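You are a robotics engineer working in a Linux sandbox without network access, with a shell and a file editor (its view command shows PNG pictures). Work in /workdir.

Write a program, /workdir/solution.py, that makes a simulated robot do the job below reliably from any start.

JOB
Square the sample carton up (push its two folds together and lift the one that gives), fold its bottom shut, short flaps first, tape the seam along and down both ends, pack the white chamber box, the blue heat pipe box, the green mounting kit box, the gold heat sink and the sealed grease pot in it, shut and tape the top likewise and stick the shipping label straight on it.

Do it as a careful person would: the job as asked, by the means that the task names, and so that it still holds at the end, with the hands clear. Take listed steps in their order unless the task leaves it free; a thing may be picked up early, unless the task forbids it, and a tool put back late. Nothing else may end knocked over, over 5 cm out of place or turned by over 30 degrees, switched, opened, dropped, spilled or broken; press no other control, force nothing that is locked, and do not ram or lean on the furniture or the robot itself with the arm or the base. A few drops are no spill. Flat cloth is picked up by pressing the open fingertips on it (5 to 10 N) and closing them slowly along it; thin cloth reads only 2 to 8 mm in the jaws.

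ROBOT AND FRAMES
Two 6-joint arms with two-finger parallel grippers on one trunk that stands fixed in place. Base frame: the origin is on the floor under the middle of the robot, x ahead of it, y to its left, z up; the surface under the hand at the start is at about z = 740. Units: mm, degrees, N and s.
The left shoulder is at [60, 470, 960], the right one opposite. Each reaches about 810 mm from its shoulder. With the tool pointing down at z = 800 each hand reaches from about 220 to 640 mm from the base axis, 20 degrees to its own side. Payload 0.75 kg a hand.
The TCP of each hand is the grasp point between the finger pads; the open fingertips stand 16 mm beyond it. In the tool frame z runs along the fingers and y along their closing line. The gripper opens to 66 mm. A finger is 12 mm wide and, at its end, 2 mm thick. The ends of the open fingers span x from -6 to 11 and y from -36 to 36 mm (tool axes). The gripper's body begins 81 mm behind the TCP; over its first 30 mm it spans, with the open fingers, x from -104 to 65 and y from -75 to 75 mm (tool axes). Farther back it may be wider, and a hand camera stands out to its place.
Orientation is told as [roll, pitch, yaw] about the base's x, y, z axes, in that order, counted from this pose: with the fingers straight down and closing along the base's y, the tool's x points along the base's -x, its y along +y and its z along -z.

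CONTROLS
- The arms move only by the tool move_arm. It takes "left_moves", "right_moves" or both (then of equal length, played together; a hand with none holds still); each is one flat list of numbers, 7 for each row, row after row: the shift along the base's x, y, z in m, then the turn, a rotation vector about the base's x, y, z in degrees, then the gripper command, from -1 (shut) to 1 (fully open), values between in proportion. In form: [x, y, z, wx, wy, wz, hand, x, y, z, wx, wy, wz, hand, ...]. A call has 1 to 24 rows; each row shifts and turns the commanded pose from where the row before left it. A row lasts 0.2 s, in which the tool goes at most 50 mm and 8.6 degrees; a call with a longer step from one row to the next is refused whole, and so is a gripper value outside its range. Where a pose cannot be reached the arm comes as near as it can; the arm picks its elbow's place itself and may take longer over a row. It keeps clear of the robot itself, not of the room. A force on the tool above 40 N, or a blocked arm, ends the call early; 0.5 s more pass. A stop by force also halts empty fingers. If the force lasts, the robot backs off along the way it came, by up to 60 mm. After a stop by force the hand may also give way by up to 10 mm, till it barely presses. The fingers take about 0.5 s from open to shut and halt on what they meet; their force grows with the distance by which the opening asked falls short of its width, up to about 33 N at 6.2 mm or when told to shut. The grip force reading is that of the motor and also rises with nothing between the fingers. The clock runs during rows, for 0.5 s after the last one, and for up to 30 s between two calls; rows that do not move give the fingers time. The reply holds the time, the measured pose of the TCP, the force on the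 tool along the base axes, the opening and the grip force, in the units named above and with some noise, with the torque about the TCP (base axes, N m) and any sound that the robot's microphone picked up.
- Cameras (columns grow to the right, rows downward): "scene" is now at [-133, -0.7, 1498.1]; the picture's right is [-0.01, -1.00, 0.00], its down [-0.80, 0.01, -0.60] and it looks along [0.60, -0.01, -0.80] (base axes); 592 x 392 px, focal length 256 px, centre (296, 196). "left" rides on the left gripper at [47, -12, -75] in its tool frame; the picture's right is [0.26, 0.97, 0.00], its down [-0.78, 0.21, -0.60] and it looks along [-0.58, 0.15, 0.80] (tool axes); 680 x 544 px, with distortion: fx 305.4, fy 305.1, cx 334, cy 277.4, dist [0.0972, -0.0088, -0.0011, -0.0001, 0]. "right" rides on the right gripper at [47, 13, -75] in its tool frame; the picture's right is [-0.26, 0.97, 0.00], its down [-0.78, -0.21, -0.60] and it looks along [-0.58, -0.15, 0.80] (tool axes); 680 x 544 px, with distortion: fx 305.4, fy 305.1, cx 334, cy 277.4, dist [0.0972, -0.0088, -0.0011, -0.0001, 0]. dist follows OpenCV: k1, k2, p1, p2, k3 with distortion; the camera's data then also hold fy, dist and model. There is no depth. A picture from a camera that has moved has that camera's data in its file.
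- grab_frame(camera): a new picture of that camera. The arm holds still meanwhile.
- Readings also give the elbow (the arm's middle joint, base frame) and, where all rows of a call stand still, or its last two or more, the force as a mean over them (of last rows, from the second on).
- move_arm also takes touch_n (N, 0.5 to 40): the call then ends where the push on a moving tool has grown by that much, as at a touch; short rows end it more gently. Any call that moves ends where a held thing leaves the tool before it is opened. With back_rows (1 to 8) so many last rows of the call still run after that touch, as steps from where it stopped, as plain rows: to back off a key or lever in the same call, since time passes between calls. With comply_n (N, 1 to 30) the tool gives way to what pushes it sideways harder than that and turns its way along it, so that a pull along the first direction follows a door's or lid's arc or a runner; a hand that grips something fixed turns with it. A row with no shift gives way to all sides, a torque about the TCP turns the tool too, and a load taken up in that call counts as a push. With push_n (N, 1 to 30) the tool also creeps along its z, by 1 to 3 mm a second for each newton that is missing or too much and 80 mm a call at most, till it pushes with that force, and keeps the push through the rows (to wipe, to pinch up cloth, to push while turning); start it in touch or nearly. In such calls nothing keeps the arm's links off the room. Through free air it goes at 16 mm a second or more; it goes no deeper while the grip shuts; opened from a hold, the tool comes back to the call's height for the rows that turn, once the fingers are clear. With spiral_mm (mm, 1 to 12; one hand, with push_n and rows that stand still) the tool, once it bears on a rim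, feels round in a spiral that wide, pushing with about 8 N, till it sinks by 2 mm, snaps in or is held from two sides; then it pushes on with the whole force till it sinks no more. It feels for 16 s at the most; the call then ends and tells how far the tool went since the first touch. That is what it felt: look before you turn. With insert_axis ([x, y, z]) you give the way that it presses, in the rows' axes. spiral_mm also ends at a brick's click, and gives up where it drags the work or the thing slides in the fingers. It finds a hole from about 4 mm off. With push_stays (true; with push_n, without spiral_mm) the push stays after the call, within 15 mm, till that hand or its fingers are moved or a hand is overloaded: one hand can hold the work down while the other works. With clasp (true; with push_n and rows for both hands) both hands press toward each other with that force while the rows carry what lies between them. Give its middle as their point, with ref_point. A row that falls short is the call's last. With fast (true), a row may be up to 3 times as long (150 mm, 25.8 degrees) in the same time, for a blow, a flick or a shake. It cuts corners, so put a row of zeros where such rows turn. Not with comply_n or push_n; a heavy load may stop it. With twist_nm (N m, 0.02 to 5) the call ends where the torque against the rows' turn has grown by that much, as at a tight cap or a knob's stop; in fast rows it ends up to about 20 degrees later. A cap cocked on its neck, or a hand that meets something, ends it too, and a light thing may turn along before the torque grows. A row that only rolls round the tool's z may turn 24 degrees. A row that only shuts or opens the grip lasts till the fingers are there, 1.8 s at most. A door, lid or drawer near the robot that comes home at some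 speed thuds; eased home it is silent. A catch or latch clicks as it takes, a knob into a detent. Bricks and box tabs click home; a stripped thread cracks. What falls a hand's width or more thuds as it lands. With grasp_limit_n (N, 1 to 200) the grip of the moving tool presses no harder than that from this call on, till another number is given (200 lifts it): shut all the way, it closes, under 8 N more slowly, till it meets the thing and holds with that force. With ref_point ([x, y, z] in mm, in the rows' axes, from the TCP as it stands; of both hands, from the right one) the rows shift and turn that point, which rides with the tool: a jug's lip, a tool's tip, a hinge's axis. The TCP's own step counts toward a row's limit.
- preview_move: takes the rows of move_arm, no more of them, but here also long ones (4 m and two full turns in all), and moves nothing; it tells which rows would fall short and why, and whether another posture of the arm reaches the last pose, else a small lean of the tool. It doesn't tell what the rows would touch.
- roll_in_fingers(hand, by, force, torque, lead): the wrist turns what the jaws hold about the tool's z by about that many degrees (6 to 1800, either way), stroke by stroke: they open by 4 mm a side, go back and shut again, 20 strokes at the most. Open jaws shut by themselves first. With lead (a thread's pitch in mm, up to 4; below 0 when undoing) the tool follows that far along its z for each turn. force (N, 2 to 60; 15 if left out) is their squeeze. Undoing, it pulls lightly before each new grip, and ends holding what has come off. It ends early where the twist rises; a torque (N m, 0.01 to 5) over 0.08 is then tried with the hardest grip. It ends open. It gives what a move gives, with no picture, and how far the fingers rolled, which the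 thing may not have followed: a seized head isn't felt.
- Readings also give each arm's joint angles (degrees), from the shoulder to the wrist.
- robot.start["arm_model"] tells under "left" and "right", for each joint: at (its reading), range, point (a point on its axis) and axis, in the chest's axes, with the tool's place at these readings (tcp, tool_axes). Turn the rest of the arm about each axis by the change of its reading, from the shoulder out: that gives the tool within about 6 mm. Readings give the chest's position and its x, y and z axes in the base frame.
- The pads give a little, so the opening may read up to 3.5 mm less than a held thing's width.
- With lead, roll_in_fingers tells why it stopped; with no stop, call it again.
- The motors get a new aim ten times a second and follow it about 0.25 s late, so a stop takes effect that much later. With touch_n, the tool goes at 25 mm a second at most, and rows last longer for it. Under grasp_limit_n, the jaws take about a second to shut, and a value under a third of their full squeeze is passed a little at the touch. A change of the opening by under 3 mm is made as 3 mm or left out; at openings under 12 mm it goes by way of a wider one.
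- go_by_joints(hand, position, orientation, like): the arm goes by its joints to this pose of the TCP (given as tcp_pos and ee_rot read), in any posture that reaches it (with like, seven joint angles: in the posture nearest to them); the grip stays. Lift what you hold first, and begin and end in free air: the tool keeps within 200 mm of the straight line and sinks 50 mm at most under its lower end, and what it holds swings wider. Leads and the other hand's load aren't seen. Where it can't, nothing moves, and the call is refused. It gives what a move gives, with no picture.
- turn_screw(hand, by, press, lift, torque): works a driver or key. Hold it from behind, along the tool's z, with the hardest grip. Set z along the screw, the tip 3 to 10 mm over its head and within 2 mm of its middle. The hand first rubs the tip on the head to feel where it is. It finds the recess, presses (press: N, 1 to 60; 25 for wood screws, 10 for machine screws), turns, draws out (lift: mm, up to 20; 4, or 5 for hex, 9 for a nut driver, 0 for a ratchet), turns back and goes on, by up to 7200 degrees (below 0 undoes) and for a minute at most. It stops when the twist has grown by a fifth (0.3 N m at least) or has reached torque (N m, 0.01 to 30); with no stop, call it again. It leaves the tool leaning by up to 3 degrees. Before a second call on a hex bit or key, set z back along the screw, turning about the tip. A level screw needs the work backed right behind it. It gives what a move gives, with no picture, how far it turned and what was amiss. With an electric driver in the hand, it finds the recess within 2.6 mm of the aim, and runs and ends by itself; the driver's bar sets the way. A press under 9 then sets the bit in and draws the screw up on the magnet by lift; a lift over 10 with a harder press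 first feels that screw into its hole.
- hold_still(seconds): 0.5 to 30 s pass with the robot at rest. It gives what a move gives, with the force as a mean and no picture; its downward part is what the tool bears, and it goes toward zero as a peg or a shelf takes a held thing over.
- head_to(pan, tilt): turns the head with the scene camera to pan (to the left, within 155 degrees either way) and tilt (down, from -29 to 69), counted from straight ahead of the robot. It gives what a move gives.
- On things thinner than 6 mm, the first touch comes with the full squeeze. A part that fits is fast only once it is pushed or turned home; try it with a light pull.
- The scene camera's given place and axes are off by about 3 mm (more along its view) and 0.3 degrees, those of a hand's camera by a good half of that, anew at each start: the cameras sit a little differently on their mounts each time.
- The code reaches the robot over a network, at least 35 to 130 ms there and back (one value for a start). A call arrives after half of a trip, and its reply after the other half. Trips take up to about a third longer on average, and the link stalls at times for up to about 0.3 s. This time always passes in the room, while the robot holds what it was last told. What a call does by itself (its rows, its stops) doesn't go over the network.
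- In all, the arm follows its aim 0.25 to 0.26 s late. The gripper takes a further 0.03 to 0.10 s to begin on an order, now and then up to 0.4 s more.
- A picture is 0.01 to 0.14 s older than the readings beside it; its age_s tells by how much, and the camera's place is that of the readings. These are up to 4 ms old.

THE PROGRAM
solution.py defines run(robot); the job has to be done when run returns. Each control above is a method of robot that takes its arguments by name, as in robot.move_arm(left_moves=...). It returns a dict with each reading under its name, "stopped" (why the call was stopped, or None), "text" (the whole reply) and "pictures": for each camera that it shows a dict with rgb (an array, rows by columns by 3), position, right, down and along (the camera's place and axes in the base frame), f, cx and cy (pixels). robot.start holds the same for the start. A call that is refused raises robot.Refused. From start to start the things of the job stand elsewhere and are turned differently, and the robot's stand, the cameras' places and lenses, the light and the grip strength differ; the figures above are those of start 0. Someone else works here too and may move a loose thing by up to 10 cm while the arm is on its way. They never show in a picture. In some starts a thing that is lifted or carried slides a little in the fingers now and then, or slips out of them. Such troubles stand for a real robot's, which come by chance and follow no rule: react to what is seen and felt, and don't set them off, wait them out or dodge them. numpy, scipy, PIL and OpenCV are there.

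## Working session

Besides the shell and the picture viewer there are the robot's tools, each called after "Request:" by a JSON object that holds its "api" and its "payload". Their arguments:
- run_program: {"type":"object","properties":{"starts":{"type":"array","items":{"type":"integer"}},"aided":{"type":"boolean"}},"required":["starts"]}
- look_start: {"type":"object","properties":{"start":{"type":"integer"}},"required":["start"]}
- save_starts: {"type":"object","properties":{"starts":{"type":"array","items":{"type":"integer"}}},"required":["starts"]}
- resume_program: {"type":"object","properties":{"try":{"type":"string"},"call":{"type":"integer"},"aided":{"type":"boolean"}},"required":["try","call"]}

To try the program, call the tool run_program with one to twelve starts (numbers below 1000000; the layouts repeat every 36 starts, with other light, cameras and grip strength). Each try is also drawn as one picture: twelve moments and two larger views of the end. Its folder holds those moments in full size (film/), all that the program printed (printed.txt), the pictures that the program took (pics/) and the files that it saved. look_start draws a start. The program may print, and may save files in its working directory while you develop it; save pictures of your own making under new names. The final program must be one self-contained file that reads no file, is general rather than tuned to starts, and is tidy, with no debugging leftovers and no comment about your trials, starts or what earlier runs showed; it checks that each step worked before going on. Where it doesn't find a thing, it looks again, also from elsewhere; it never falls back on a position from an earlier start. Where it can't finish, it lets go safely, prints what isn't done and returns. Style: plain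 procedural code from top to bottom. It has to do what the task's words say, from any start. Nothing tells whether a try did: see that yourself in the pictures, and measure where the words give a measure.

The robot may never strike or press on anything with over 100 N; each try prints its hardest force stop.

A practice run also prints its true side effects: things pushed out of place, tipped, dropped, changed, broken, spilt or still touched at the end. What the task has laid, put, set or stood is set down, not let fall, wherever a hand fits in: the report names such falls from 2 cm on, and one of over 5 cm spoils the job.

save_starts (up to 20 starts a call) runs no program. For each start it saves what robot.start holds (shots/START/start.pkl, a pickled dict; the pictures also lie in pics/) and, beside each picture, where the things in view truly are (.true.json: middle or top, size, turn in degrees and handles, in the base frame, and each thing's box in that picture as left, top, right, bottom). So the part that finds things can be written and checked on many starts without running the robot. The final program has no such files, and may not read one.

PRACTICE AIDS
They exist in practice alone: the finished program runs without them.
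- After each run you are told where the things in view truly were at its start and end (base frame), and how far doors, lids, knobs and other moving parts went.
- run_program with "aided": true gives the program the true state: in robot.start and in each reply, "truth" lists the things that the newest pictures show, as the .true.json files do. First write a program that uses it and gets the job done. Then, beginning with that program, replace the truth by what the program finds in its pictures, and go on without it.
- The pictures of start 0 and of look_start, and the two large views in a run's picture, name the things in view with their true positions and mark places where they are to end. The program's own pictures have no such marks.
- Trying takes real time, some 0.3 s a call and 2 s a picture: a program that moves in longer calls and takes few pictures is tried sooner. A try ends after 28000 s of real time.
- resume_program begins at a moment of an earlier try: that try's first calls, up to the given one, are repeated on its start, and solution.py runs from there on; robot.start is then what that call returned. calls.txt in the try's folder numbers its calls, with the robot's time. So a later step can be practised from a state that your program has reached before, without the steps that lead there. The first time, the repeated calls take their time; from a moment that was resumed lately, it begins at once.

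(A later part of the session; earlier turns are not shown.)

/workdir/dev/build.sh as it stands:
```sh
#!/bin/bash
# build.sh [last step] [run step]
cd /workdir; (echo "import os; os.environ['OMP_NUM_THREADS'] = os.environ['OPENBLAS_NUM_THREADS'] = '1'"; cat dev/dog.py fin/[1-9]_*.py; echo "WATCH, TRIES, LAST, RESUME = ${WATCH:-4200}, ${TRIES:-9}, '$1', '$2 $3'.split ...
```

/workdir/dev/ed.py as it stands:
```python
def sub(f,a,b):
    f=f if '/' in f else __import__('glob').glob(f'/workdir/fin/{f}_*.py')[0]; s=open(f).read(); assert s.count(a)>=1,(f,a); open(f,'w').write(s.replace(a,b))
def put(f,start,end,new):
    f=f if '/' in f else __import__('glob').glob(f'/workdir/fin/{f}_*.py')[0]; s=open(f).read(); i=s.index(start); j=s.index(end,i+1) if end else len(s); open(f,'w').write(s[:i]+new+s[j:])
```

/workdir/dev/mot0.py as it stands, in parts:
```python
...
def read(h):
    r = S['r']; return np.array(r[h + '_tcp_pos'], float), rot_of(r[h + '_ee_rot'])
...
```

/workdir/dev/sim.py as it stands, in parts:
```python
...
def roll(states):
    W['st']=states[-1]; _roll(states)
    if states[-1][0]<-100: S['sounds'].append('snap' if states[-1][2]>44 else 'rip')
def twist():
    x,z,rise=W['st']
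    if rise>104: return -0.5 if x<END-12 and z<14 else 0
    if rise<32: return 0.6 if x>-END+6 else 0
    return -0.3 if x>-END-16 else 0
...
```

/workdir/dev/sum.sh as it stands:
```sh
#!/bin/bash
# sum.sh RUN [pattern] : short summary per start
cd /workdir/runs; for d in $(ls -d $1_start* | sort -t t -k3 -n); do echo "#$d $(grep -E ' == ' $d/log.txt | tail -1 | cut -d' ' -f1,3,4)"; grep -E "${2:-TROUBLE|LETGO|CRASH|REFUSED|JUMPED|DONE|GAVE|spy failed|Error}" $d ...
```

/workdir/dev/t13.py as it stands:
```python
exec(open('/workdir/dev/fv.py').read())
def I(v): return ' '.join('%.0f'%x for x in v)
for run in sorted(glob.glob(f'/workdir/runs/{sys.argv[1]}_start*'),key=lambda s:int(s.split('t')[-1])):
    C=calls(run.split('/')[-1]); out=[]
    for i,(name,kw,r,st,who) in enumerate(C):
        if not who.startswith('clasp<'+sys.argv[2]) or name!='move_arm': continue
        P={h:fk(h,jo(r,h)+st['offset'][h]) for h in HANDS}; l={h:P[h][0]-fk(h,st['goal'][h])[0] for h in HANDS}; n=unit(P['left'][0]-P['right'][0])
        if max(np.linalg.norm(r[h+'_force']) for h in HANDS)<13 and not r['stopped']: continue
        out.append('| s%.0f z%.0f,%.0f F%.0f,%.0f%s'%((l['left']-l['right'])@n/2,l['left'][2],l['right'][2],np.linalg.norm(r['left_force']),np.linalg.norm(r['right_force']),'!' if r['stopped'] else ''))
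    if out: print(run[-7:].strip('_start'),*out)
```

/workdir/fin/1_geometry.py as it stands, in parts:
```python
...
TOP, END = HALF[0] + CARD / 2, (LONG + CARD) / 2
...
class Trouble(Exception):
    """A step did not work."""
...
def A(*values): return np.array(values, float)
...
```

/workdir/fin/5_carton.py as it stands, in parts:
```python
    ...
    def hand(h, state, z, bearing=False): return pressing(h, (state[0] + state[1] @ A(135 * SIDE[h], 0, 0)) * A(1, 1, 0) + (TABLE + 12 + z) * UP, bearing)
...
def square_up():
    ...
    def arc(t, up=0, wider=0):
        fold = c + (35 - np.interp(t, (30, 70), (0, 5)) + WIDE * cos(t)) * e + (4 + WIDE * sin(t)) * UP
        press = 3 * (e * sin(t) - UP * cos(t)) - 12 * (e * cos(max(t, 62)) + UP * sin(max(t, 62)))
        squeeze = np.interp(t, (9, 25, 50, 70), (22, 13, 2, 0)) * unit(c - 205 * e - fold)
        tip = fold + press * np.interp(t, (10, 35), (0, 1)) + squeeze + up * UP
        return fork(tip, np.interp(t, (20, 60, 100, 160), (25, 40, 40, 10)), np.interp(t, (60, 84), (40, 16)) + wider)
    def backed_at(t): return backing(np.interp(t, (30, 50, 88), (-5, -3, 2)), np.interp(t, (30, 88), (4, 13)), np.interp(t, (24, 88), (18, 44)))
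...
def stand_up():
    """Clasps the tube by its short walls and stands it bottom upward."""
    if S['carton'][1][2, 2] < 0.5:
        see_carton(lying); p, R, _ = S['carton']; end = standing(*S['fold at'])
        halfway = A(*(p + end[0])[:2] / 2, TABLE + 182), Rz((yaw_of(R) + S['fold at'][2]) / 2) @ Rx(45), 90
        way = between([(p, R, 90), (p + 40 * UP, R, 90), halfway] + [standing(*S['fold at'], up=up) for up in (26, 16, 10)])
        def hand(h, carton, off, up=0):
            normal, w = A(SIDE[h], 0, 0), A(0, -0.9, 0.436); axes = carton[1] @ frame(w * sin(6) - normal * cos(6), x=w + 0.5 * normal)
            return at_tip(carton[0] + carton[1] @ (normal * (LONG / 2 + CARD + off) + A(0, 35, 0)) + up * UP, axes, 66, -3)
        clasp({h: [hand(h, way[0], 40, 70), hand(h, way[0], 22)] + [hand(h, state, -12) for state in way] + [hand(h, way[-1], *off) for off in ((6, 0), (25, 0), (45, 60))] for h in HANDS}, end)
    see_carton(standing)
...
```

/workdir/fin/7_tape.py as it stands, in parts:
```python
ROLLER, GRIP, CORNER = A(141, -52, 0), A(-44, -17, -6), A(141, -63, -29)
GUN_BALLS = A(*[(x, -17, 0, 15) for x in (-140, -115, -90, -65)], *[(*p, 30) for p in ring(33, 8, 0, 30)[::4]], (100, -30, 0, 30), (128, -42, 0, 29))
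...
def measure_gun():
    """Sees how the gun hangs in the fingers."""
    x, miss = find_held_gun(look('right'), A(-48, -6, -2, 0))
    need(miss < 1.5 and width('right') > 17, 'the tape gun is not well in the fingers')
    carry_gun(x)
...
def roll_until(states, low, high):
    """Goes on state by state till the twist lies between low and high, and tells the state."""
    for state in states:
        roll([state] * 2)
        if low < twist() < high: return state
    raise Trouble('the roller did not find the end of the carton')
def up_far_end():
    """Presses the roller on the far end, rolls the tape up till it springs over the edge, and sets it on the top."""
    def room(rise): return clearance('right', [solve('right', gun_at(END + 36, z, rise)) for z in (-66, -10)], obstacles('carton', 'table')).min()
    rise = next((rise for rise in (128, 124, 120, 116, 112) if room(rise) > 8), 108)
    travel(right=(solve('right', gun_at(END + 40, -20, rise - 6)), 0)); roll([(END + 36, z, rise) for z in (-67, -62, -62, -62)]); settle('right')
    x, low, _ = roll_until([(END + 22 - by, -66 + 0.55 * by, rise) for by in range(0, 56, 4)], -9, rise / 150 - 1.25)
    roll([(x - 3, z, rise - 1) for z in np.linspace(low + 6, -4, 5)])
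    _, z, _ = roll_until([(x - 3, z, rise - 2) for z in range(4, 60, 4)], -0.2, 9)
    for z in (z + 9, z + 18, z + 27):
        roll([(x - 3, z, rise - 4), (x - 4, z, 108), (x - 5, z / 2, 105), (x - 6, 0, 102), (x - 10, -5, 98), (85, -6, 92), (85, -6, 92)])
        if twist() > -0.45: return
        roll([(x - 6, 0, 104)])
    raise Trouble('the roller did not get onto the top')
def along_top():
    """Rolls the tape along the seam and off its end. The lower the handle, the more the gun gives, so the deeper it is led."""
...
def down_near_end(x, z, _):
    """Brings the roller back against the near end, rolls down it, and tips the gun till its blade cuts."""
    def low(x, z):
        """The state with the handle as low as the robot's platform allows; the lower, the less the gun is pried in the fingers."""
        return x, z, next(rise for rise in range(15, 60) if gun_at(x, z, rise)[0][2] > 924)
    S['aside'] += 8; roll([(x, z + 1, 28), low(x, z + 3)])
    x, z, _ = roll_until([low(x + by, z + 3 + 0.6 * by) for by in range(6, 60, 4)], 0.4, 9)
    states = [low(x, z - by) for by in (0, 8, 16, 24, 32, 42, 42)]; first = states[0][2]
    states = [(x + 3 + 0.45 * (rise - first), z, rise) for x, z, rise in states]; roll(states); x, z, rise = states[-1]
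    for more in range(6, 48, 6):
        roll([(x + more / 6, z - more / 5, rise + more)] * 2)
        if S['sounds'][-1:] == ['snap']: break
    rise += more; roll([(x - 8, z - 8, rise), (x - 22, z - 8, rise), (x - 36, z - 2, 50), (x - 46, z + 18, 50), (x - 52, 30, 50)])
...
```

```bash
cd /workdir; python3 dev/t13.py 033 stand_up | cut -c1-200; python3 dev/t13.py 030 turn_over | cut -c1-200
```

```text
0 | s11 z-2,0 F32,29 | s11 z-4,-2 F19,20
1 | s13 z-1,0 F37,37 | s13 z-4,-2 F23,21
2 | s11 z-2,-1 F34,32 | s11 z-4,-3 F20,21
5 | s12 z-1,1 F36,37 | s12 z-5,-3 F22,24
6 | s14 z0,-0 F2,4! | s14 z-0,-0 F2,3! | s14 z-0,-0 F38,38 | s14 z-5,-4 F22,24
8 | s10 z0,0 F29,28 | s10 z-2,-3 F21,17
9 | s11 z-0,-1 F33,30 | s11 z-4,0 F19,20
13 | s14 z-1,-1 F32,39 | s13 z-2,-3 F22,20
15 | s11 z-1,-1 F33,33 | s10 z-3,-5 F20,23
22 | s13 z-1,0 F33,34 | s13 z-5,-2 F23,22
24 | s13 z-1,2 F30,35 | s12 z-2,-4 F21,21
0 | s14 z1,0 F29,34 | s16 z136,136 F18,20 | s17 z1,9 F5,2! | s17 z-2,7 F6,2!
3 | s-1 z-0,2 F13,9 | s17 z-0,-1 F30,36 | s18 z136,135 F18,23 | s18 z-1,-9 F21,25
4 | s15 z0,-0 F28,31 | s16 z131,136 F20,22 | s16 z-0,-9 F19,22
5 | s14 z-1,-1 F26,31 | s15 z135,133 F19,21 | s17 z9,-10 F28,26
15 | s14 z-0,-1 F29,34 | s15 z136,135 F16,21 | s16 z19,-9 F30,24
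22 | s15 z-1,-1 F27,36 | s17 z138,135 F18,23 | s17 z9,-11 F26,24
```

```bash
cd /workdir; python3 - <<'E'
exec(open('dev/ed.py').read())
sub('7','A(-44, -17, -6)','A(-49, -17, -6)')
sub('7','A(-48, -6, -2, 0)','A(-52, -6, -4, 0)')
put('7',"    x, low, _ = roll_until([(END + 22","    raise Trouble('the roller did not get onto","""    x, low, _ = roll_until([(END + 22 - by, -66 + 0.55 * by, rise) for by in range(0, 56, 4)], -9, rise / 150 - 1.25)
    press = np.interp(rise, (108, 128), (27, 16)); deep = x - press
    roll([(x - by, low + 0.65 * by, rise) for by in (press / 2, press)] + [(deep - 1, z, rise - 1) for z in np.linspace(low + 0.65 * press + 7, 2, 5)])
    _, z, _ = roll_until([(deep - 1, z, rise - 2) for z in range(8, 70, 4)], -0.2, 9)
    for z in (z + 6, z + 15, z + 24):
        roll([(deep, z, rise - 4), (x - 15, z, 108), (x - 13, z / 2, 105), (x - 14, 0, 102), (x - 18, -5, 98), (85, -6, 92), (85, -6, 92)])
        if twist() > -0.45: return
        roll([(x - 14, 0, 104)])
""")
sub('7',"S['aside'] += 8;","S['aside'] += 12;")
sub('5',"(25, 40, 40, 10))","(25, 40, 40, np.interp(p[1], (0, 45), (10, 30))))")
sub('5',"[hand(h, state, -12) for state in way]","[hand(h, state, -9.5) for state in way]")
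E
cat dev/sim.py | head -70; cat dev/all.sh
```

```text
"""kinematic dry run of the final code: sim.py first last [steps]"""
exec(open('/workdir/dev/fv.py').read())
import traceback,signal
NAMES={'white':'white chamber box','blue':'blue heat pipe box','green':'green mounting kit box','gold':'gold heat sink','pot':'sealed grease pot','label':'shipping label','gun':'red tape gun'}
W={}
class Refused(Exception): pass
class Fake:
    Refused=Refused
    def __init__(s,st):
        s.start=pickle.load(open(f'/workdir/shots/{st}/start.pkl','rb')); s.t=0; s.n=0; s.pics=0
    def reply(s):
        r={'stopped':None,'text':'','time_s':s.t}; s.n+=1
        for h in HANDS:
            q=S['goal'][h]; r[h+'_joint angles']=np.insert(q*mirrored(h),2,0); p,R=fk(h,q); r[h+'_tcp_pos']=p; w=S['jaw'][h]; r[h+'_force']=[0,0,0]
            if w<10:
                if W['hold'].get(h) is None:
                    for n,pl in W['true'].items():
                        if n=='gun' and np.linalg.norm(solid(n,*pl)[0]+Rz(pl[2])@GRIP-p)<15: W['hold'][h]=21.8
                        if n in SIZES and np.linalg.norm(solid(n,*pl)[0]-p)<30 and n not in S['packed']: W['hold'][h]=SIZES[n][1]
                w=W['hold'].get(h) or w
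            else: W['hold'][h]=None
            r[h+'_width']=w
        return r
    def move_arm(s,**kw):
        for k,v in kw.items():
            if not k.endswith('moves'): continue
            v=np.array(v).reshape(-1,7); assert len(v)<=24 and np.linalg.norm(v[:,:3],axis=1).max()<=0.05 and np.linalg.norm(v[:,3:6],axis=1).max()<=8.6; n=len(v)
        s.t+=0.2*n+0.6; return s.reply()
    def go_by_joints(s,**kw): s.t+=1.5; r=s.reply(); return r
    def hold_still(s,seconds): s.t+=seconds; return s.reply()
    def head_to(s,**kw): s.t+=0.5; return s.reply()
_jump=jump
def jump(h,q): _jump(h,q); S['reply']=S['robot'].reply()
_send=send
def send(paths,pace):
    n=max(len(p) for p in paths.values()); Q={h:np.array([S['goal'][h]]+[paths[h][min(i,len(paths[h])-1)][0] if h in paths else S['goal'][h] for i in range(n)]) for h in HANDS}
    r=_send(paths,pace); who=[f.name for f in traceback.extract_stack() if f.name not in ('send','play','track','go','travel','reach','park','succeeds','run','<module>','main','timed','view','jaws','<lambda>')][-1]
    for h in paths:
        for name,b in {**ROOM,**S['things']}.items():
            if not b: continue
            touching=name in ('carton','table') or (name in SIZES and who in ('move_good','set_down','draw_nearer')) or (name=='gun' and 'gun' in who) or (name=='label' and 'label' in who)
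            c=clearance(h,Q[h],b,None,not touching).min()
            if c<(-4 if name=='carton' else 2): key=f'{who}:{h[0]}-{name}'; W['bad'][key]=min(W['bad'].get(key,99),round(c))
        if np.abs(Q[h][:,4]).min()<4 and Q[h][0,4]*Q[h][-1,4]>0: W['bad'][f'{who}:{h[0]}-q5']=round(np.abs(Q[h][:,4]).min())
        if Q[h][:,2].min()<22: W['bad'][f'{who}:{h[0]}-q3']=round(Q[h][:,2].min())
    g=arms_gap(*(balls(h,Q[h]) for h in HANDS)).min()
    if g<5: W['bad'][f'{who}:arms']=min(round(g),W['bad'].get(f'{who}:arms',99))
    return r
def look(name): S['robot'].pics+=1; return {'name':name}
def find_leaflet(cam): return W['leaflet']
def find_flat(cam): return W['flat']
def find_table(cam): return W['edges']
def fit_outline(scene,guess,*a,**k): return A(*guess),0.9
def find_carton(cam,posture,near,angles,long,short): return A(*near,S['carton'][2],long,long),0.9
def locate(cams,name,hide,near=None,by=45,floor=TABLE): return (W['true'][name] if name in W['true'] else A(0,0,0)),2.0
def find_held_gun(cam,guess): return A(-51,-5,-5,0),0.2
def tape_shows(*a): return 1
def touch(**poses): go(step=7,wait=1,**poses); return dict.fromkeys(poses,0)
_roll=roll
def roll(states):
    W['st']=states[-1]; _roll(states)
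    if states[-1][0]<-100: S['sounds'].append('snap' if states[-1][2]>44 else 'rip')
def twist():
    x,z,rise=W['st']
    if rise>104: return -0.5 if x<END-12 and z<14 else 0
    if rise<32: return 0.6 if x>-END+6 else 0
    return -0.3 if x>-END-16 else 0
def land(depth,*hands): go(**{h:shifted(goal(h),-12*UP) for h in hands}); return 12
_need=need
def need(c,t): _need(c,t)
#!/bin/bash
cd /workdir; export OMP_NUM_THREADS=1 OPENBLAS_NUM_THREADS=1; (timeout 570 python3 dev/sim.py ${1:-0:18} $3 > /tmp/s1.txt 2>&1 &  timeout 570 python3 dev/sim.py ${2:-18:36} $3 > /tmp/s2.txt 2>&1; wait); cat /tmp/s1.txt /tmp/s2.txt | grep -v "^{" | tr -d "'" | sed -E 's/ n[0-9]+ p[0-9]+//; s/ cpu[0-9]+//; s/ whL-?[0-9]+ goL-?[0-9]+ grL-?[0-9]+ poL-?[0-9]+ blL-?[0-9]+ / .. /; s/(..)L0\[[0-9,]+\]/\1/g'; date
```

```bash
cd /workdir; sed -i 's/if rise>104: return -0.5 if x<END-12 and z<14 else 0/if rise>104: return -0.6 if x<END-2 and z<14 else 0/' dev/sim.py; timeout 300 python3 dev/sim.py 26,0 2>&1 | cut -c1-400 | tail; TRIES=2 dev/build.sh
```

```text
26 t771 n340 p57 cpu8 blL0[335,495] whDRAW[305. 297.] whL-5 goL10 grL5 poL10 blL0 lab(t-20 p44/20) {'land:l-carton': -8, 'roll:r-robot': 1} 
0 t791 n352 p58 cpu9 whL0[460,395] blL0[360,270] whL-5 goL10 grDRAW[ 551. -125.] grR-15 poL15 blL-20 lab(t-60 p22/10) {'land:l-carton': -8, 'roll:r-robot': 1} 
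{'survey': 73, 'clear_table': 36, 'square_up': 58, 'stand_up': 19, 'fold_short': 19, 'steer': 17, 'fold_long': 18, 'tape_bottom': 120, 'turn_over': 28, 'fold_out': 18, 'pack': 139, 'shut_top': 42, 'tape_top': 120, 'stick_label': 85}
```

Request:
{"api": "run_program", "payload": {"starts": [0,1,9,13,22,26], "aided": true}}

```text
start 0: the program ran to its end; ended at 653 s after 329 calls; force stops 2, the hardest at 66 N; side effects: none; picture: runs/034_start0/film.png
truly, at the start (base frame, mm): sample carton middle [404.0, -34.0, 742.0], turned -72.0 degrees; white chamber box middle [250.0, 243.0, 754.0], turned -126.0 degrees; sample carton inside top [362.0, -47.0, 828.0], turned -72.0 degrees; blue heat pipe box middle [433.0, 216.0, 753.0], turned -177.0 degrees; green mounting kit box middle [607.0, -48.0, 755.0], turned -88.0 degrees; gold heat sink middle [363.0, 372.0, 755.0], turned -146.0 degrees; sealed grease pot middle [579.0, 124.0, 757.0], turned -157.0 degrees; shipping label middle [605.0, -424.0, 815.0], turned -77.0 degrees; sample carton front bottom flap middle [315.0, -62.0, 742.0], turned to 0.0 degrees (shut 90.0, open 0.0); sample carton back bottom flap middle [367.0, -224.0, 752.0], turned to 0.0 degrees (shut 90.0, open 0.0); sample carton left bottom flap middle [308.0, -28.0, 749.0], turned to 0.0 degrees (shut 90.0, open 0.0); sample carton back wall middle [456.0, -195.0, 752.0], turned to 178.0 degrees (shut 90.0, open 0.0); sample carton left wall middle [394.0, 0.0, 749.0], turned to 2.0 degrees (shut 90.0, open 0.0); sample carton front top flap middle [494.0, -5.0, 742.0], turned to 0.0 degrees (shut 90.0, open 0.0); sample carton left top flap middle [479.0, 27.0, 749.0], turned to 0.0 degrees (shut 90.0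, open 0.0); sample carton back top flap middle [546.0, -167.0, 752.0], turned to 0.0 degrees (shut 90.0, open 0.0)
truly, at the end (base frame, mm): sample carton middle [302.0, -66.0, 792.0], turned 155.0 degrees; white chamber box middle [290.0, 8.0, 761.0], turned 64.0 degrees; sample carton inside top [339.0, 13.0, 748.0], turned 155.0 degrees; blue heat pipe box middle [228.0, 278.0, 753.0], turned -90.0 degrees; green mounting kit box middle [392.0, 31.0, 762.0], turned -115.0 degrees; gold heat sink middle [353.0, -33.0, 762.0], turned -115.0 degrees; sealed grease pot middle [325.0, 84.0, 764.0], turned 4.0 degrees; shipping label middle [605.0, -424.0, 815.0], turned -77.0 degrees; red tape gun middle [374.0, -478.0, 769.0], turned 10.0 degrees; sample carton back top flap middle [388.0, 119.0, 873.0], turned to -45.2 degrees (shut 90.0, open 0.0); sample carton front top flap middle [289.0, -94.0, 873.0], turned to -45.6 degrees (shut 90.0, open 0.0); sample carton right top flap middle [228.0, 63.0, 882.0], turned to 0.1 degrees (shut 90.0, open 0.0); sample carton back wall middle [375.0, 91.0, 792.0], turned to 89.9 degrees (shut 90.0, open 0.0); sample carton left top flap middle [449.0, -38.0, 882.0], turned to -0.1 degrees (shut 90.0, open 0.0); label feeder middle [631.0, -418.0, 777.0], turned -77.0 degrees; sample carton right wall middle [228.0, 64.0, 792.0], turned to 90.1 degrees (shut 90.0, open 0.0)
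truly, parts that move: sample carton front bottom flap turns from 90 (shut) to 0 (open) degrees: 0 at the start, -0.9 to 90.3 on the way, 90 at the end; sample carton back bottom flap turns from 90 (shut) to 0 (open) degrees: 0 at the start, -1.2 to 90.3 on the way, 90 at the end; sample carton left bottom flap turns from 90 (shut) to 0 (open) degrees: 0 at the start, 0 to 147.9 on the way, 89.7 at the end; sample carton back wall turns from 90 (shut) to 0 (open) degrees: 178 at the start, 45 to 178 on the way, 89.9 at the end; sample carton left wall turns from 90 (shut) to 0 (open) degrees: 2 at the start, 2 to 92.1 on the way, 90.1 at the end; sample carton front top flap turns from 90 (shut) to 0 (open) degrees: 0 at the start, -81.4 to 3.3 on the way, -45.6 at the end; sample carton left top flap turns from 90 (shut) to 0 (open) degrees: 0 at the start, -0.1 to 0 on the way, -0.1 at the end; sample carton back top flap turns from 90 (shut) to 0 (open) degrees: 0 at the start, -80.9 to 1.4 on the way, -45.2 at the end

start 1: the program ran to its end; ended at 681 s after 359 calls; force stops 0; side effects: none; picture: runs/034_start1/film.png
truly, at the start (base frame, mm): sample carton middle [287.0, 6.0, 742.0], turned -90.0 degrees; white chamber box middle [241.0, 279.0, 754.0], turned -63.0 degrees; sample carton inside top [243.0, 6.0, 828.0], turned -90.0 degrees; blue heat pipe box middle [404.0, 230.0, 753.0], turned -85.0 degrees; green mounting kit box middle [534.0, -57.0, 755.0], turned -15.0 degrees; gold heat sink middle [331.0, 183.0, 755.0], turned -87.0 degrees; sealed grease pot middle [481.0, 207.0, 757.0], turned -32.0 degrees; shipping label middle [689.0, -315.0, 815.0], turned -78.0 degrees; sample carton back top flap middle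 [381.0, -164.0, 752.0], turned to 0.0 degrees (shut 90.0, open 0.0); sample carton front top flap middle [381.0, 6.0, 742.0], turned to 0.0 degrees (shut 90.0, open 0.0); sample carton back wall middle [287.0, -163.0, 752.0], turned to 178.0 degrees (shut 90.0, open 0.0); sample carton left top flap middle [377.0, 41.0, 749.0], turned to 0.0 degrees (shut 90.0, open 0.0); sample carton left wall middle [287.0, 42.0, 749.0], turned to 2.0 degrees (shut 90.0, open 0.0); sample carton back bottom flap middle [193.0, -163.0, 752.0], turned to 0.0 degrees (shut 90.0, open 0.0); sample carton left bottom flap middle [197.0, 42.0, 749.0], turned to 0.0 degrees (shut 90.0, open 0.0); red tape gun middle [369.0, -431.0, 769.0], turned 10.0 degrees
truly, at the end (base frame, mm): sample carton middle [305.0, -63.0, 792.0], turned 156.0 degrees; white chamber box middle [290.0, 11.0, 761.0], turned 66.0 degrees; sample carton inside top [340.0, 16.0, 748.0], turned 156.0 degrees; blue heat pipe box middle [414.0, 334.0, 757.0], turned 6.0 degrees; green mounting kit box middle [391.0, 39.0, 762.0], turned 66.0 degrees; gold heat sink middle [357.0, -35.0, 762.0], turned -113.0 degrees; sealed grease pot middle [325.0, 86.0, 764.0], turned 109.0 degrees; shipping label middle [689.0, -315.0, 815.0], turned -78.0 degrees; red tape gun middle [375.0, -427.0, 769.0], turned 12.0 degrees; sample carton back top flap middle [384.0, 125.0, 874.0], turned to -44.0 degrees (shut 90.0, open 0.0); sample carton front top flap middle [293.0, -91.0, 874.0], turned to -45.1 degrees (shut 90.0, open 0.0); sample carton right top flap middle [227.0, 67.0, 882.0], turned to 0.1 degrees (shut 90.0, open 0.0); sample carton back wall middle [372.0, 97.0, 792.0], turned to 91.5 degrees (shut 90.0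, open 0.0); sample carton left top flap middle [450.0, -32.0, 882.0], turned to -0.0 degrees (shut 90.0, open 0.0); sample carton right wall middle [227.0, 67.0, 792.0], turned to 88.5 degrees (shut 90.0, open 0.0)
truly, parts that move: sample carton back top flap turns from 90 (shut) to 0 (open) degrees: 0 at the start, -78.9 to 6 on the way, -44 at the end; sample carton front top flap turns from 90 (shut) to 0 (open) degrees: 0 at the start, -80.5 to 2.2 on the way, -45.1 at the end; sample carton back wall turns from 90 (shut) to 0 (open) degrees: 178 at the start, 45 to 178 on the way, 91.5 at the end; sample carton left top flap turns from 90 (shut) to 0 (open) degrees: 0 at the start, 0 to 0 on the way, -0 at the end; sample carton left wall turns from 90 (shut) to 0 (open) degrees: 2 at the start, 2 to 135 on the way, 88.5 at the end; sample carton back bottom flap turns from 90 (shut) to 0 (open) degrees: 0 at the start, 0 to 90.3 on the way, 90 at the end; sample carton left bottom flap turns from 90 (shut) to 0 (open) degrees: 0 at the start, 0 to 147.3 on the way, 89.8 at the end; sample carton front bottom flap turns from 90 (shut) to 0 (open) degrees: 0 at the start, 0 to 90.3 on the way, 90 at the end

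start 9: the program ran to its end; ended at 949 s after 475 calls; force stops 0; side effects: none; picture: runs/034_start9/film.png
truly, at the start (base frame, mm): sample carton middle [348.0, -132.0, 742.0], turned -77.0 degrees; white chamber box middle [367.0, 106.0, 754.0], turned -92.0 degrees; sample carton inside top [305.0, -141.0, 828.0], turned -77.0 degrees; blue heat pipe box middle [640.0, -83.0, 753.0], turned 96.0 degrees; green mounting kit box middle [612.0, 112.0, 755.0], turned -160.0 degrees; gold heat sink middle [456.0, 146.0, 755.0], turned 20.0 degrees; sealed grease pot middle [365.0, 286.0, 757.0], turned 178.0 degrees; shipping label middle [670.0, -459.0, 815.0], turned -72.0 degrees; sample carton back wall middle [385.0, -297.0, 752.0], turned to 178.0 degrees (shut 90.0, open 0.0); sample carton left wall middle [340.0, -97.0, 749.0], turned to 2.0 degrees (shut 90.0, open 0.0); sample carton back bottom flap middle [294.0, -318.0, 752.0], turned to 0.0 degrees (shut 90.0, open 0.0); sample carton back top flap middle [477.0, -277.0, 752.0], turned to 0.0 degrees (shut 90.0, open 0.0); sample carton front bottom flap middle [256.0, -152.0, 742.0], turned to 0.0 degrees (shut 90.0, open 0.0); sample carton front top flap middle [440.0, -111.0, 742.0], turned to 0.0 degrees (shut 90.0, open 0.0); sample carton left bottom flap middle [253.0, -117.0, 749.0], turned to 0.0 degrees (shut 90.0, open 0.0); sample carton left top flap middle [428.0, -78.0, 749.0], turned to 0.0 degrees (shut 90.0, open 0.0)
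truly, at the end (base frame, mm): sample carton middle [313.0, -75.0, 792.0], turned 159.0 degrees; shipping label middle [329.0, -37.0, 845.0], turned 69.0 degrees; red tape gun middle [422.0, -528.0, 769.0], turned 12.0 degrees; sample carton back top flap middle [355.0, 49.0, 843.0], turned to 90.0 degrees (shut 90.0, open 0.0); sample carton back wall middle [371.0, 89.0, 792.0], turned to 91.6 degrees (shut 90.0, open 0.0); sample carton front top flap middle [329.0, -34.0, 843.0], turned to 90.1 degrees (shut 90.0, open 0.0); sample carton right top flap middle [269.0, 36.0, 839.0], turned to 89.9 degrees (shut 90.0, open 0.0); sample carton left top flap middle [415.0, -21.0, 839.0], turned to 89.9 degrees (shut 90.0, open 0.0); sample carton right wall middle [228.0, 51.0, 792.0], turned to 88.4 degrees (shut 90.0, open 0.0)
truly, parts that move: sample carton back wall turns from 90 (shut) to 0 (open) degrees: 178 at the start, 45 to 178 on the way, 91.6 at the end; sample carton left wall turns from 90 (shut) to 0 (open) degrees: 2 at the start, 2 to 135 on the way, 88.4 at the end; sample carton back bottom flap turns from 90 (shut) to 0 (open) degrees: 0 at the start, 0 to 90.3 on the way, 90 at the end; sample carton back top flap turns from 90 (shut) to 0 (open) degrees: 0 at the start, -79 to 90.3 on the way, 90 at the end; sample carton front bottom flap turns from 90 (shut) to 0 (open) degrees: 0 at the start, 0 to 90.3 on the way, 90 at the end; sample carton front top flap turns from 90 (shut) to 0 (open) degrees: 0 at the start, -83.8 to 90.6 on the way, 90.1 at the end; sample carton left bottom flap turns from 90 (shut) to 0 (open) degrees: 0 at the start, 0 to 143.9 on the way, 89.7 at the end; sample carton left top flap turns from 90 (shut) to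 0 (open) degrees: 0 at the start, -0.1 to 113.8 on the way, 89.9 at the end

start 13: the program ran to its end; ended at 531 s after 283 calls; force stops 0; side effects: none; picture: runs/034_start13/film.png
truly, at the start (base frame, mm): white chamber box middle [225.0, 400.0, 754.0], turned 96.0 degrees; sample carton inside top [287.0, 63.0, 828.0], turned -89.0 degrees; blue heat pipe box middle [465.0, 500.0, 753.0], turned -79.0 degrees; green mounting kit box middle [555.0, 153.0, 755.0], turned 170.0 degrees; gold heat sink middle [601.0, 249.0, 755.0], turned -105.0 degrees; sealed grease pot middle [406.0, 262.0, 757.0], turned -85.0 degrees; shipping label middle [602.0, -248.0, 815.0], turned -111.0 degrees; sample carton back wall middle [335.0, -106.0, 752.0], turned to 178.0 degrees (shut 90.0, open 0.0); sample carton back top flap middle [429.0, -104.0, 752.0], turned to 0.0 degrees (shut 90.0, open 0.0); sample carton back bottom flap middle [242.0, -108.0, 752.0], turned to 0.0 degrees (shut 90.0, open 0.0); sample carton left wall middle [331.0, 99.0, 749.0], turned to 2.0 degrees (shut 90.0, open 0.0); sample carton front top flap middle [426.0, 66.0, 742.0], turned to 0.0 degrees (shut 90.0, open 0.0); sample carton left top flap middle [421.0, 101.0, 749.0], turned to 0.0 degrees (shut 90.0, open 0.0); sample carton front bottom flap middle [238.0, 62.0, 742.0], turned to 0.0 degrees (shut 90.0, open 0.0); sample carton left bottom flap middle [241.0, 97.0, 749.0], turned to 0.0 degrees (shut 90.0, open 0.0); red tape gun middle [369.0, -331.0, 769.0], turned 10.0 degrees
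truly, at the end (base frame, mm): sample carton middle [307.0, -134.0, 876.0], turned -24.0 degrees; white chamber box middle [225.0, 400.0, 754.0], turned 96.0 degrees; sample carton inside top [342.0, -55.0, 921.0], turned -24.0 degrees; blue heat pipe box middle [465.0, 500.0, 753.0], turned -79.0 degrees; green mounting kit box middle [555.0, 153.0, 755.0], turned 170.0 degrees; gold heat sink middle [601.0, 249.0, 755.0], turned -105.0 degrees; sealed grease pot middle [330.0, 469.0, 757.0], turned -161.0 degrees; shipping label middle [602.0, -248.0, 815.0], turned -111.0 degrees; red tape gun middle [371.0, -326.0, 769.0], turned 10.0 degrees; sample carton front bottom flap middle [324.0, -95.0, 927.0], turned to 90.1 degrees (shut 90.0, open 0.0); sample carton right bottom flap middle [414.0, -87.0, 923.0], turned to 90.0 degrees (shut 90.0, open 0.0); sample carton right wall middle [454.0, -104.0, 876.0], turned to 89.6 degrees (shut 90.0, open 0.0); sample carton front top flap middle [307.0, -133.0, 783.0], turned to 2.1 degrees (shut 90.0, open 0.0); sample carton left bottom flap middle [270.0, -24.0, 923.0], turned to 90.0 degrees (shut 90.0, open 0.0); sample carton back bottom flap middle [360.0, -15.0, 927.0], turned to 90.3 degrees (shut 90.0, open 0.0); sample carton right top flap middle [454.0, -104.0, 787.0], turned to 0.0 degrees (shut 90.0, open 0.0)
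truly, parts that move: sample carton back wall turns from 90 (shut) to 0 (open) degrees: 178 at the start, 45 to 178 on the way, 89.8 at the end; sample carton back top flap turns from 90 (shut) to 0 (open) degrees: 0 at the start, -1.3 to 0.7 on the way, 0.5 at the end; sample carton back bottom flap turns from 90 (shut) to 0 (open) degrees: 0 at the start, 0 to 90.3 on the way, 90.3 at the end; sample carton left wall turns from 90 (shut) to 0 (open) degrees: 2 at the start, 2 to 135 on the way, 89.6 at the end; sample carton front top flap turns from 90 (shut) to 0 (open) degrees: 0 at the start, 0 to 4.2 on the way, 2.1 at the end; sample carton left top flap turns from 90 (shut) to 0 (open) degrees: 0 at the start, 0 to 0 on the way, 0 at the end; sample carton front bottom flap turns from 90 (shut) to 0 (open) degrees: 0 at the start, 0 to 90.3 on the way, 90.1 at the end; sample carton left bottom flap turns from 90 (shut) to 0 (open) degrees: 0 at the start, 0 to 147.5 on the way, 90 at the end

start 22: the program ran to its end; ended at 877 s after 434 calls; force stops 0; side effects: none; picture: runs/034_start22/film.png
truly, at the start (base frame, mm): sample carton middle [349.0, 64.0, 742.0], turned -85.0 degrees; white chamber box middle [418.0, 267.0, 754.0], turned -8.0 degrees; sample carton inside top [305.0, 60.0, 828.0], turned -85.0 degrees; blue heat pipe box middle [553.0, 120.0, 753.0], turned -97.0 degrees; green mounting kit box middle [301.0, 274.0, 755.0], turned 172.0 degrees; gold heat sink middle [287.0, 373.0, 755.0], turned -124.0 degrees; sealed grease pot middle [425.0, 479.0, 757.0], turned -29.0 degrees; shipping label middle [611.0, -260.0, 815.0], turned -99.0 degrees; sample carton back bottom flap middle [270.0, -113.0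, 752.0], turned to 0.0 degrees (shut 90.0, open 0.0); sample carton back wall middle [364.0, -105.0, 752.0], turned to 178.0 degrees (shut 90.0, open 0.0); sample carton front bottom flap middle [256.0, 56.0, 742.0], turned to 0.0 degrees (shut 90.0, open 0.0); sample carton left bottom flap middle [257.0, 92.0, 749.0], turned to 0.0 degrees (shut 90.0, open 0.0); sample carton left wall middle [347.0, 99.0, 749.0], turned to 2.0 degrees (shut 90.0, open 0.0); sample carton back top flap middle [457.0, -97.0, 752.0], turned to 0.0 degrees (shut 90.0, open 0.0); sample carton front top flap middle [443.0, 72.0, 742.0], turned to 0.0 degrees (shut 90.0, open 0.0); sample carton left top flap middle [436.0, 107.0, 749.0], turned to 0.0 degrees (shut 90.0, open 0.0)
truly, at the end (base frame, mm): sample carton middle [308.0, -67.0, 792.0], turned 158.0 degrees; shipping label middle [328.0, -26.0, 846.0], turned 69.0 degrees; red tape gun middle [375.0, -380.0, 769.0], turned 9.0 degrees; sample carton back top flap middle [354.0, 55.0, 843.0], turned to 90.1 degrees (shut 90.0, open 0.0); sample carton back wall middle [370.0, 95.0, 792.0], turned to 90.8 degrees (shut 90.0, open 0.0); sample carton right top flap middle [266.0, 44.0, 839.0], turned to 89.9 degrees (shut 90.0, open 0.0); sample carton front top flap middle [324.0, -27.0, 843.0], turned to 90.2 degrees (shut 90.0, open 0.0); sample carton right wall middle [226.0, 59.0, 792.0], turned to 89.2 degrees (shut 90.0, open 0.0); sample carton left top flap middle [412.0, -15.0, 839.0], turned to 89.9 degrees (shut 90.0, open 0.0); label feeder middle [637.0, -264.0, 777.0], turned -98.0 degrees
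truly, parts that move: sample carton back bottom flap turns from 90 (shut) to 0 (open) degrees: 0 at the start, -1.5 to 90.3 on the way, 90 at the end; sample carton back wall turns from 90 (shut) to 0 (open) degrees: 178 at the start, 45 to 178 on the way, 90.8 at the end; sample carton front bottom flap turns from 90 (shut) to 0 (open) degrees: 0 at the start, -1.5 to 90.3 on the way, 90 at the end; sample carton left bottom flap turns from 90 (shut) to 0 (open) degrees: 0 at the start, 0 to 147.1 on the way, 89.7 at the end; sample carton left wall turns from 90 (shut) to 0 (open) degrees: 2 at the start, 2 to 135 on the way, 89.2 at the end; sample carton back top flap turns from 90 (shut) to 0 (open) degrees: 0 at the start, -81.6 to 90.3 on the way, 90.1 at the end; sample carton front top flap turns from 90 (shut) to 0 (open) degrees: 0 at the start, -80.5 to 90.8 on the way, 90.2 at the end; sample carton left top flap turns from 90 (shut) to 0 (open) degrees: 0 at the start, 0 to 112.8 on the way, 89.9 at the end

start 26: the program ran to its end; ended at 888 s after 431 calls; force stops 0; side effects: none; picture: runs/034_start26/film.png
truly, at the start (base frame, mm): sample carton middle [386.0, 93.0, 742.0], turned -100.0 degrees; white chamber box middle [231.0, 364.0, 754.0], turned 78.0 degrees; sample carton inside top [342.0, 101.0, 828.0], turned -100.0 degrees; blue heat pipe box middle [415.0, 355.0, 753.0], turned -92.0 degrees; green mounting kit box middle [535.0, 306.0, 755.0], turned 30.0 degrees; gold heat sink middle [344.0, 411.0, 755.0], turned 2.0 degrees; sealed grease pot middle [491.0, 393.0, 757.0], turned -170.0 degrees; shipping label middle [570.0, -245.0, 815.0], turned -90.0 degrees; sample carton back bottom flap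 middle [265.0, -58.0, 752.0], turned to 0.0 degrees (shut 90.0, open 0.0); sample carton back wall middle [357.0, -74.0, 752.0], turned to 178.0 degrees (shut 90.0, open 0.0); sample carton front bottom flap middle [293.0, 109.0, 742.0], turned to 0.0 degrees (shut 90.0, open 0.0); sample carton left bottom flap middle [303.0, 143.0, 749.0], turned to 0.0 degrees (shut 90.0, open 0.0); sample carton back top flap middle [449.0, -90.0, 752.0], turned to 0.0 degrees (shut 90.0, open 0.0); sample carton left wall middle [392.0, 128.0, 749.0], turned to 2.0 degrees (shut 90.0, open 0.0); sample carton front top flap middle [478.0, 77.0, 742.0], turned to 0.0 degrees (shut 90.0, open 0.0); sample carton left top flap middle [481.0, 112.0, 749.0], turned to 0.0 degrees (shut 90.0, open 0.0)
truly, at the end (base frame, mm): sample carton middle [317.0, -68.0, 792.0], turned 160.0 degrees; shipping label middle [335.0, -22.0, 845.0], turned 71.0 degrees; red tape gun middle [377.0, -325.0, 769.0], turned 10.0 degrees; sample carton back top flap middle [359.0, 55.0, 843.0], turned to 90.1 degrees (shut 90.0, open 0.0); sample carton back wall middle [373.0, 96.0, 792.0], turned to 91.0 degrees (shut 90.0, open 0.0); sample carton right top flap middle [271.0, 41.0, 839.0], turned to 89.9 degrees (shut 90.0, open 0.0); sample carton front top flap middle [331.0, -28.0, 843.0], turned to 90.2 degrees (shut 90.0, open 0.0); label feeder middle [596.0, -245.0, 777.0], turned -90.0 degrees; sample carton right wall middle [230.0, 55.0, 792.0], turned to 89.0 degrees (shut 90.0, open 0.0); sample carton left top flap middle [419.0, -13.0, 839.0], turned to 89.9 degrees (shut 90.0, open 0.0)
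truly, parts that move: sample carton back bottom flap turns from 90 (shut) to 0 (open) degrees: 0 at the start, -0.2 to 90.3 on the way, 90 at the end; sample carton back wall turns from 90 (shut) to 0 (open) degrees: 178 at the start, 45 to 178 on the way, 91 at the end; sample carton front bottom flap turns from 90 (shut) to 0 (open) degrees: 0 at the start, 0 to 90.3 on the way, 90 at the end; sample carton left bottom flap turns from 90 (shut) to 0 (open) degrees: 0 at the start, 0 to 149.1 on the way, 89.7 at the end; sample carton back top flap turns from 90 (shut) to 0 (open) degrees: 0 at the start, -79.1 to 90.3 on the way, 90.1 at the end; sample carton left wall turns from 90 (shut) to 0 (open) degrees: 2 at the start, 2 to 135 on the way, 89 at the end; sample carton front top flap turns from 90 (shut) to 0 (open) degrees: 0 at the start, -81.8 to 90.3 on the way, 90.2 at the end; sample carton left top flap turns from 90 (shut) to 0 (open) degrees: 0 at the start, 0 to 112.6 on the way, 89.9 at the end
```

```bash
cd /workdir; dev/sum.sh 034; python3 dev/t14.py '034_start*' | cut -c1-330
```

```text
#034_start0 237 pack 487
313 JUMPED blue heat pipe box [262 349 753] [231 278 753] move_good<pack<_run_code
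316 TROUBLE row 3 (left hand): force 66 N @ play<track<move_good<pack
325 TROUBLE no hand can move the blue thing @ draw_nearer<set_aside<pack
329 GAVE UP
#034_start1 284 pack 538
100 JUMPED blue heat pipe box [356 373 753] [417 314 753] travel<move_good<set_aside
344 TROUBLE the blue is not where it was @ close_look<move_good<pack
355 TROUBLE the blue is not where it was @ close_look<move_good<pack
359 GAVE UP
#034_start9 442 stick_label 859
475 DONE 949 cpu 59
#034_start13 137 tape_bottom 263
206 TROUBLE tape is lacking on the far end and the near end @ tape_seam<tape_bottom
279 TROUBLE tape is lacking on the far end @ tape_seam<tape_bottom
283 GAVE UP
#034_start22 401 stick_label 787
434 DONE 877 cpu 48
#034_start26 399 stick_label 802
247 TROUBLE row 4 (left hand): the held thing left the tool; the commanded pose is now the measured one @ play<track<move_good<pack
431 DONE 888 cpu 49
034_start0  || 163 y-0  || 164 y1  || 165 y2 FAR F3.4R y2 TOP y-1 END T-0.8 y-0 NEAR F3.6R y1 z-55
034_start1  || 209 y5 FAR F4.2R y8 TOP y12 END T-0.8 y4 NEAR F4.0R y3 z-58
034_start9  || 192 y-3  || 193 y1  || 194 y1 FAR F4.9R y-3 TOP y5 END T-0.6 y4 NEAR F3.5R y4 z-52  || 390 y-1  || 391 y-2 FAR F4.6R y-1 TOP y-6 END T-0.8 y-6 NEAR F3.5R y-0 z-48
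034_start13  || 151 y4 FAR F1.7- y11 TOP y13 END T-0.4 y10 NEAR F3.8R y5 z-71  || 224 y7 FAR F3.0- y10 END T-0.5 y-12 NEAR F3.6R y-7 z-70
034_start22  || 179 y-1 FAR F4.4R y-4 TOP y4 END T-0.8 y-3 NEAR F5.2R y5 z-57  || 353 y-5 FAR F3.2R y2 TOP y3 END T-0.8 y-2 NEAR F4.4R y10 z-53
034_start26  || 163 y6 FAR F4.7R y9 TOP y-8 END T-0.7 y-5 NEAR F3.0R y-9 z-55  || 356 y4 FAR F4.3R y6 TOP y13 END T-0.7 y-7 NEAR F3.1R y-13 z-54
```

```bash
cd /workdir; sed -n '/== pack/,$p' runs/034_start0/log.txt | cut -c1-170 | tail -22; echo; grep -n "blue" runs/034_start1/log.txt | cut -c1-170; python3 dev/gl.py 034_start13 151 168 | cut -c1-140; grep held runs/034_start13/log.txt
```

```text
239 see white 1 [456 395 120] 0.85 err [-7 0 1]
249 land 9 [1.12] [6]
251 put white left -5 [289 6 762] err [1 2 -1] -2 0
253 see gold 1 [357 372 34] 0.83 err [-6 0 0]
262 land 6 [-1.05] [4]
264 put gold left 10 [352 -39 763] err [1 5 -1] 0 7
267 drew green [552 -126 755]
282 seek green 5 [548 -124 90] 1.05 err [-4 2 0]
284 see green 1 [547 -122 90] 0.92 err [-5 4 0]
294 land 9 [2.51] [5]
296 put green right -15 [385 34 763] err [7 -3 -1] -1 0
299 see pot 1 [573 126 23] 0.85 err [-6 2 0]
309 land 9 [2.38] [10]
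311 put pot left -20 [322 79 765] err [3 5 -1] -62 0
313 see blue 1 [257 349 90] 0.65 err [-5 0 0]
313 JUMPED blue heat pipe box [262 349 753] [231 278 753] move_good<pack<_run_code
315 STOP stopped in row 3 (left hand): the force on the tool passed its limit at 48  move_good<pack<_run_code
316 STOP stopped in row 3 (left hand): the force on the tool passed its limit at 66  move_good<pack<_run_code
316 TROUBLE stopped in row 3 (left hand): the force on the tool passed its limit at 66 N (the readings are from after the stop); the commanded pose is now the measured on
325 seek blue 2 [222 278 91] 0.87 err [-6 0 1]
325 TROUBLE no hand can move the blue thing @ draw_nearer<set_aside<pack
329 GAVE UP

6:57 seek blue 6 [403 227 95] 2.01 err [-1 -3 0]
15:74 see blue 1 [401 225 94] 0.65 err [-3 -5 -1]
17:86 put blue left 0 [360 370 753] err [-4 3 0] 1 0
21:100 JUMPED blue heat pipe box [356 373 753] [417 314 753] travel<move_good<set_aside
72:344 see blue 1 [408 332 7] 0.19 err [-6 -2 1]
73:344 TROUBLE the blue is not where it was @ close_look<move_good<pack
74:353 seek blue 2 [415 331 5] 1.25 err [1 -3 -1]
75:355 see blue 1 [403 335 6] 0.28 err [-11 1 0]
76:355 TROUBLE the blue is not where it was @ close_look<move_good<pack
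151 cmd [158 -5 -62] 128 bel [158 -8 -70] 128 true [160 4 -66] 128 piv 3 y-4 t95 c[-2 -3] T -0.18 22.0 
152 cmd [144 -5 -66] 128 bel [141 -7 -68] 128 true [144 6 -64] 128 piv 3 y-4 t95 c[-2 -3] T -0.20 22.0 
153 cmd [140 -5 -64] 128 bel [137 -6 -66] 128 true [139 7 -63] 128 piv 3 y-4 t95 c[-2 -3] T -0.12 22.0 
154 cmd [136 -5 -62] 128 bel [133 -7 -65] 128 true [134 5 -60] 128 piv 3 y-3 t95 c[-2 -3] T -0.16 22.0 
155 cmd [132 -5 -59] 128 bel [132 -7 -63] 127 true [134 5 -60] 127 piv 3 y-4 t95 c[-2 -3] T -0.23 22.0 
156 cmd [128 -5 -57] 128 bel [130 -8 -62] 127 true [135 4 -61] 126 piv 3 y-4 t95 c[-2 -3] T -0.32 22.0 
157 cmd [124 -5 -55] 128 bel [129 -8 -60] 127 true [134 5 -60] 125 piv 3 y-5 t95 c[-2 -3] T -0.45 22.1 
158 cmd [120 -5 -53] 128 bel [128 -8 -57] 127 true [134 5 -60] 124 piv 4 y-6 t95 c[-2 -3] T -0.52 22.1 
159 cmd [103 -5 2] 127 bel [111 -6 -5] 125 true [133 11 -22] 116 piv 5 y-11 t95 c[-2 -3] T -0.46 23.6 
160 cmd [103 -5 8] 126 bel [111 -6 1] 124 true [134 11 -15] 115 piv 5 y-11 t95 c[-2 -3] T -0.47 23.6 
161 cmd [103 -5 12] 126 bel [111 -7 5] 124 true [133 10 -11] 116 piv 5 y-11 t95 c[-2 -3] T -0.50 23.6 
162 cmd [103 -5 16] 126 bel [111 -6 8] 124 true [134 12 -8] 115 piv 5 y-11 t95 c[-2 -3] T -0.51 23.6 
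163 cmd [103 -5 20] 126 bel [111 -6 14] 124 true [134 12 -4] 115 piv 5 y-11 t95 c[-2 -3] T -0.46 23.6 
164 cmd [103 -5 24] 126 bel [106 -6 25] 125 true [128 12 7] 117 piv 5 y-11 t95 c[-2 -3] T -0.10 23.6 
165 cmd [85 -5 -6] 92 bel [83 -2 11] 92 true [79 13 13] 93 piv 6 y-69 t96 c[-2 -3] T 0.21 21.8  rip
147 held [-56 -3 -8 -0.8] 0.2 22 err(e a z) [11 0 -2]
220 held [-54 -4 -9 -0.6] 0.35 22 err(e a z) [12 1 -1]
```

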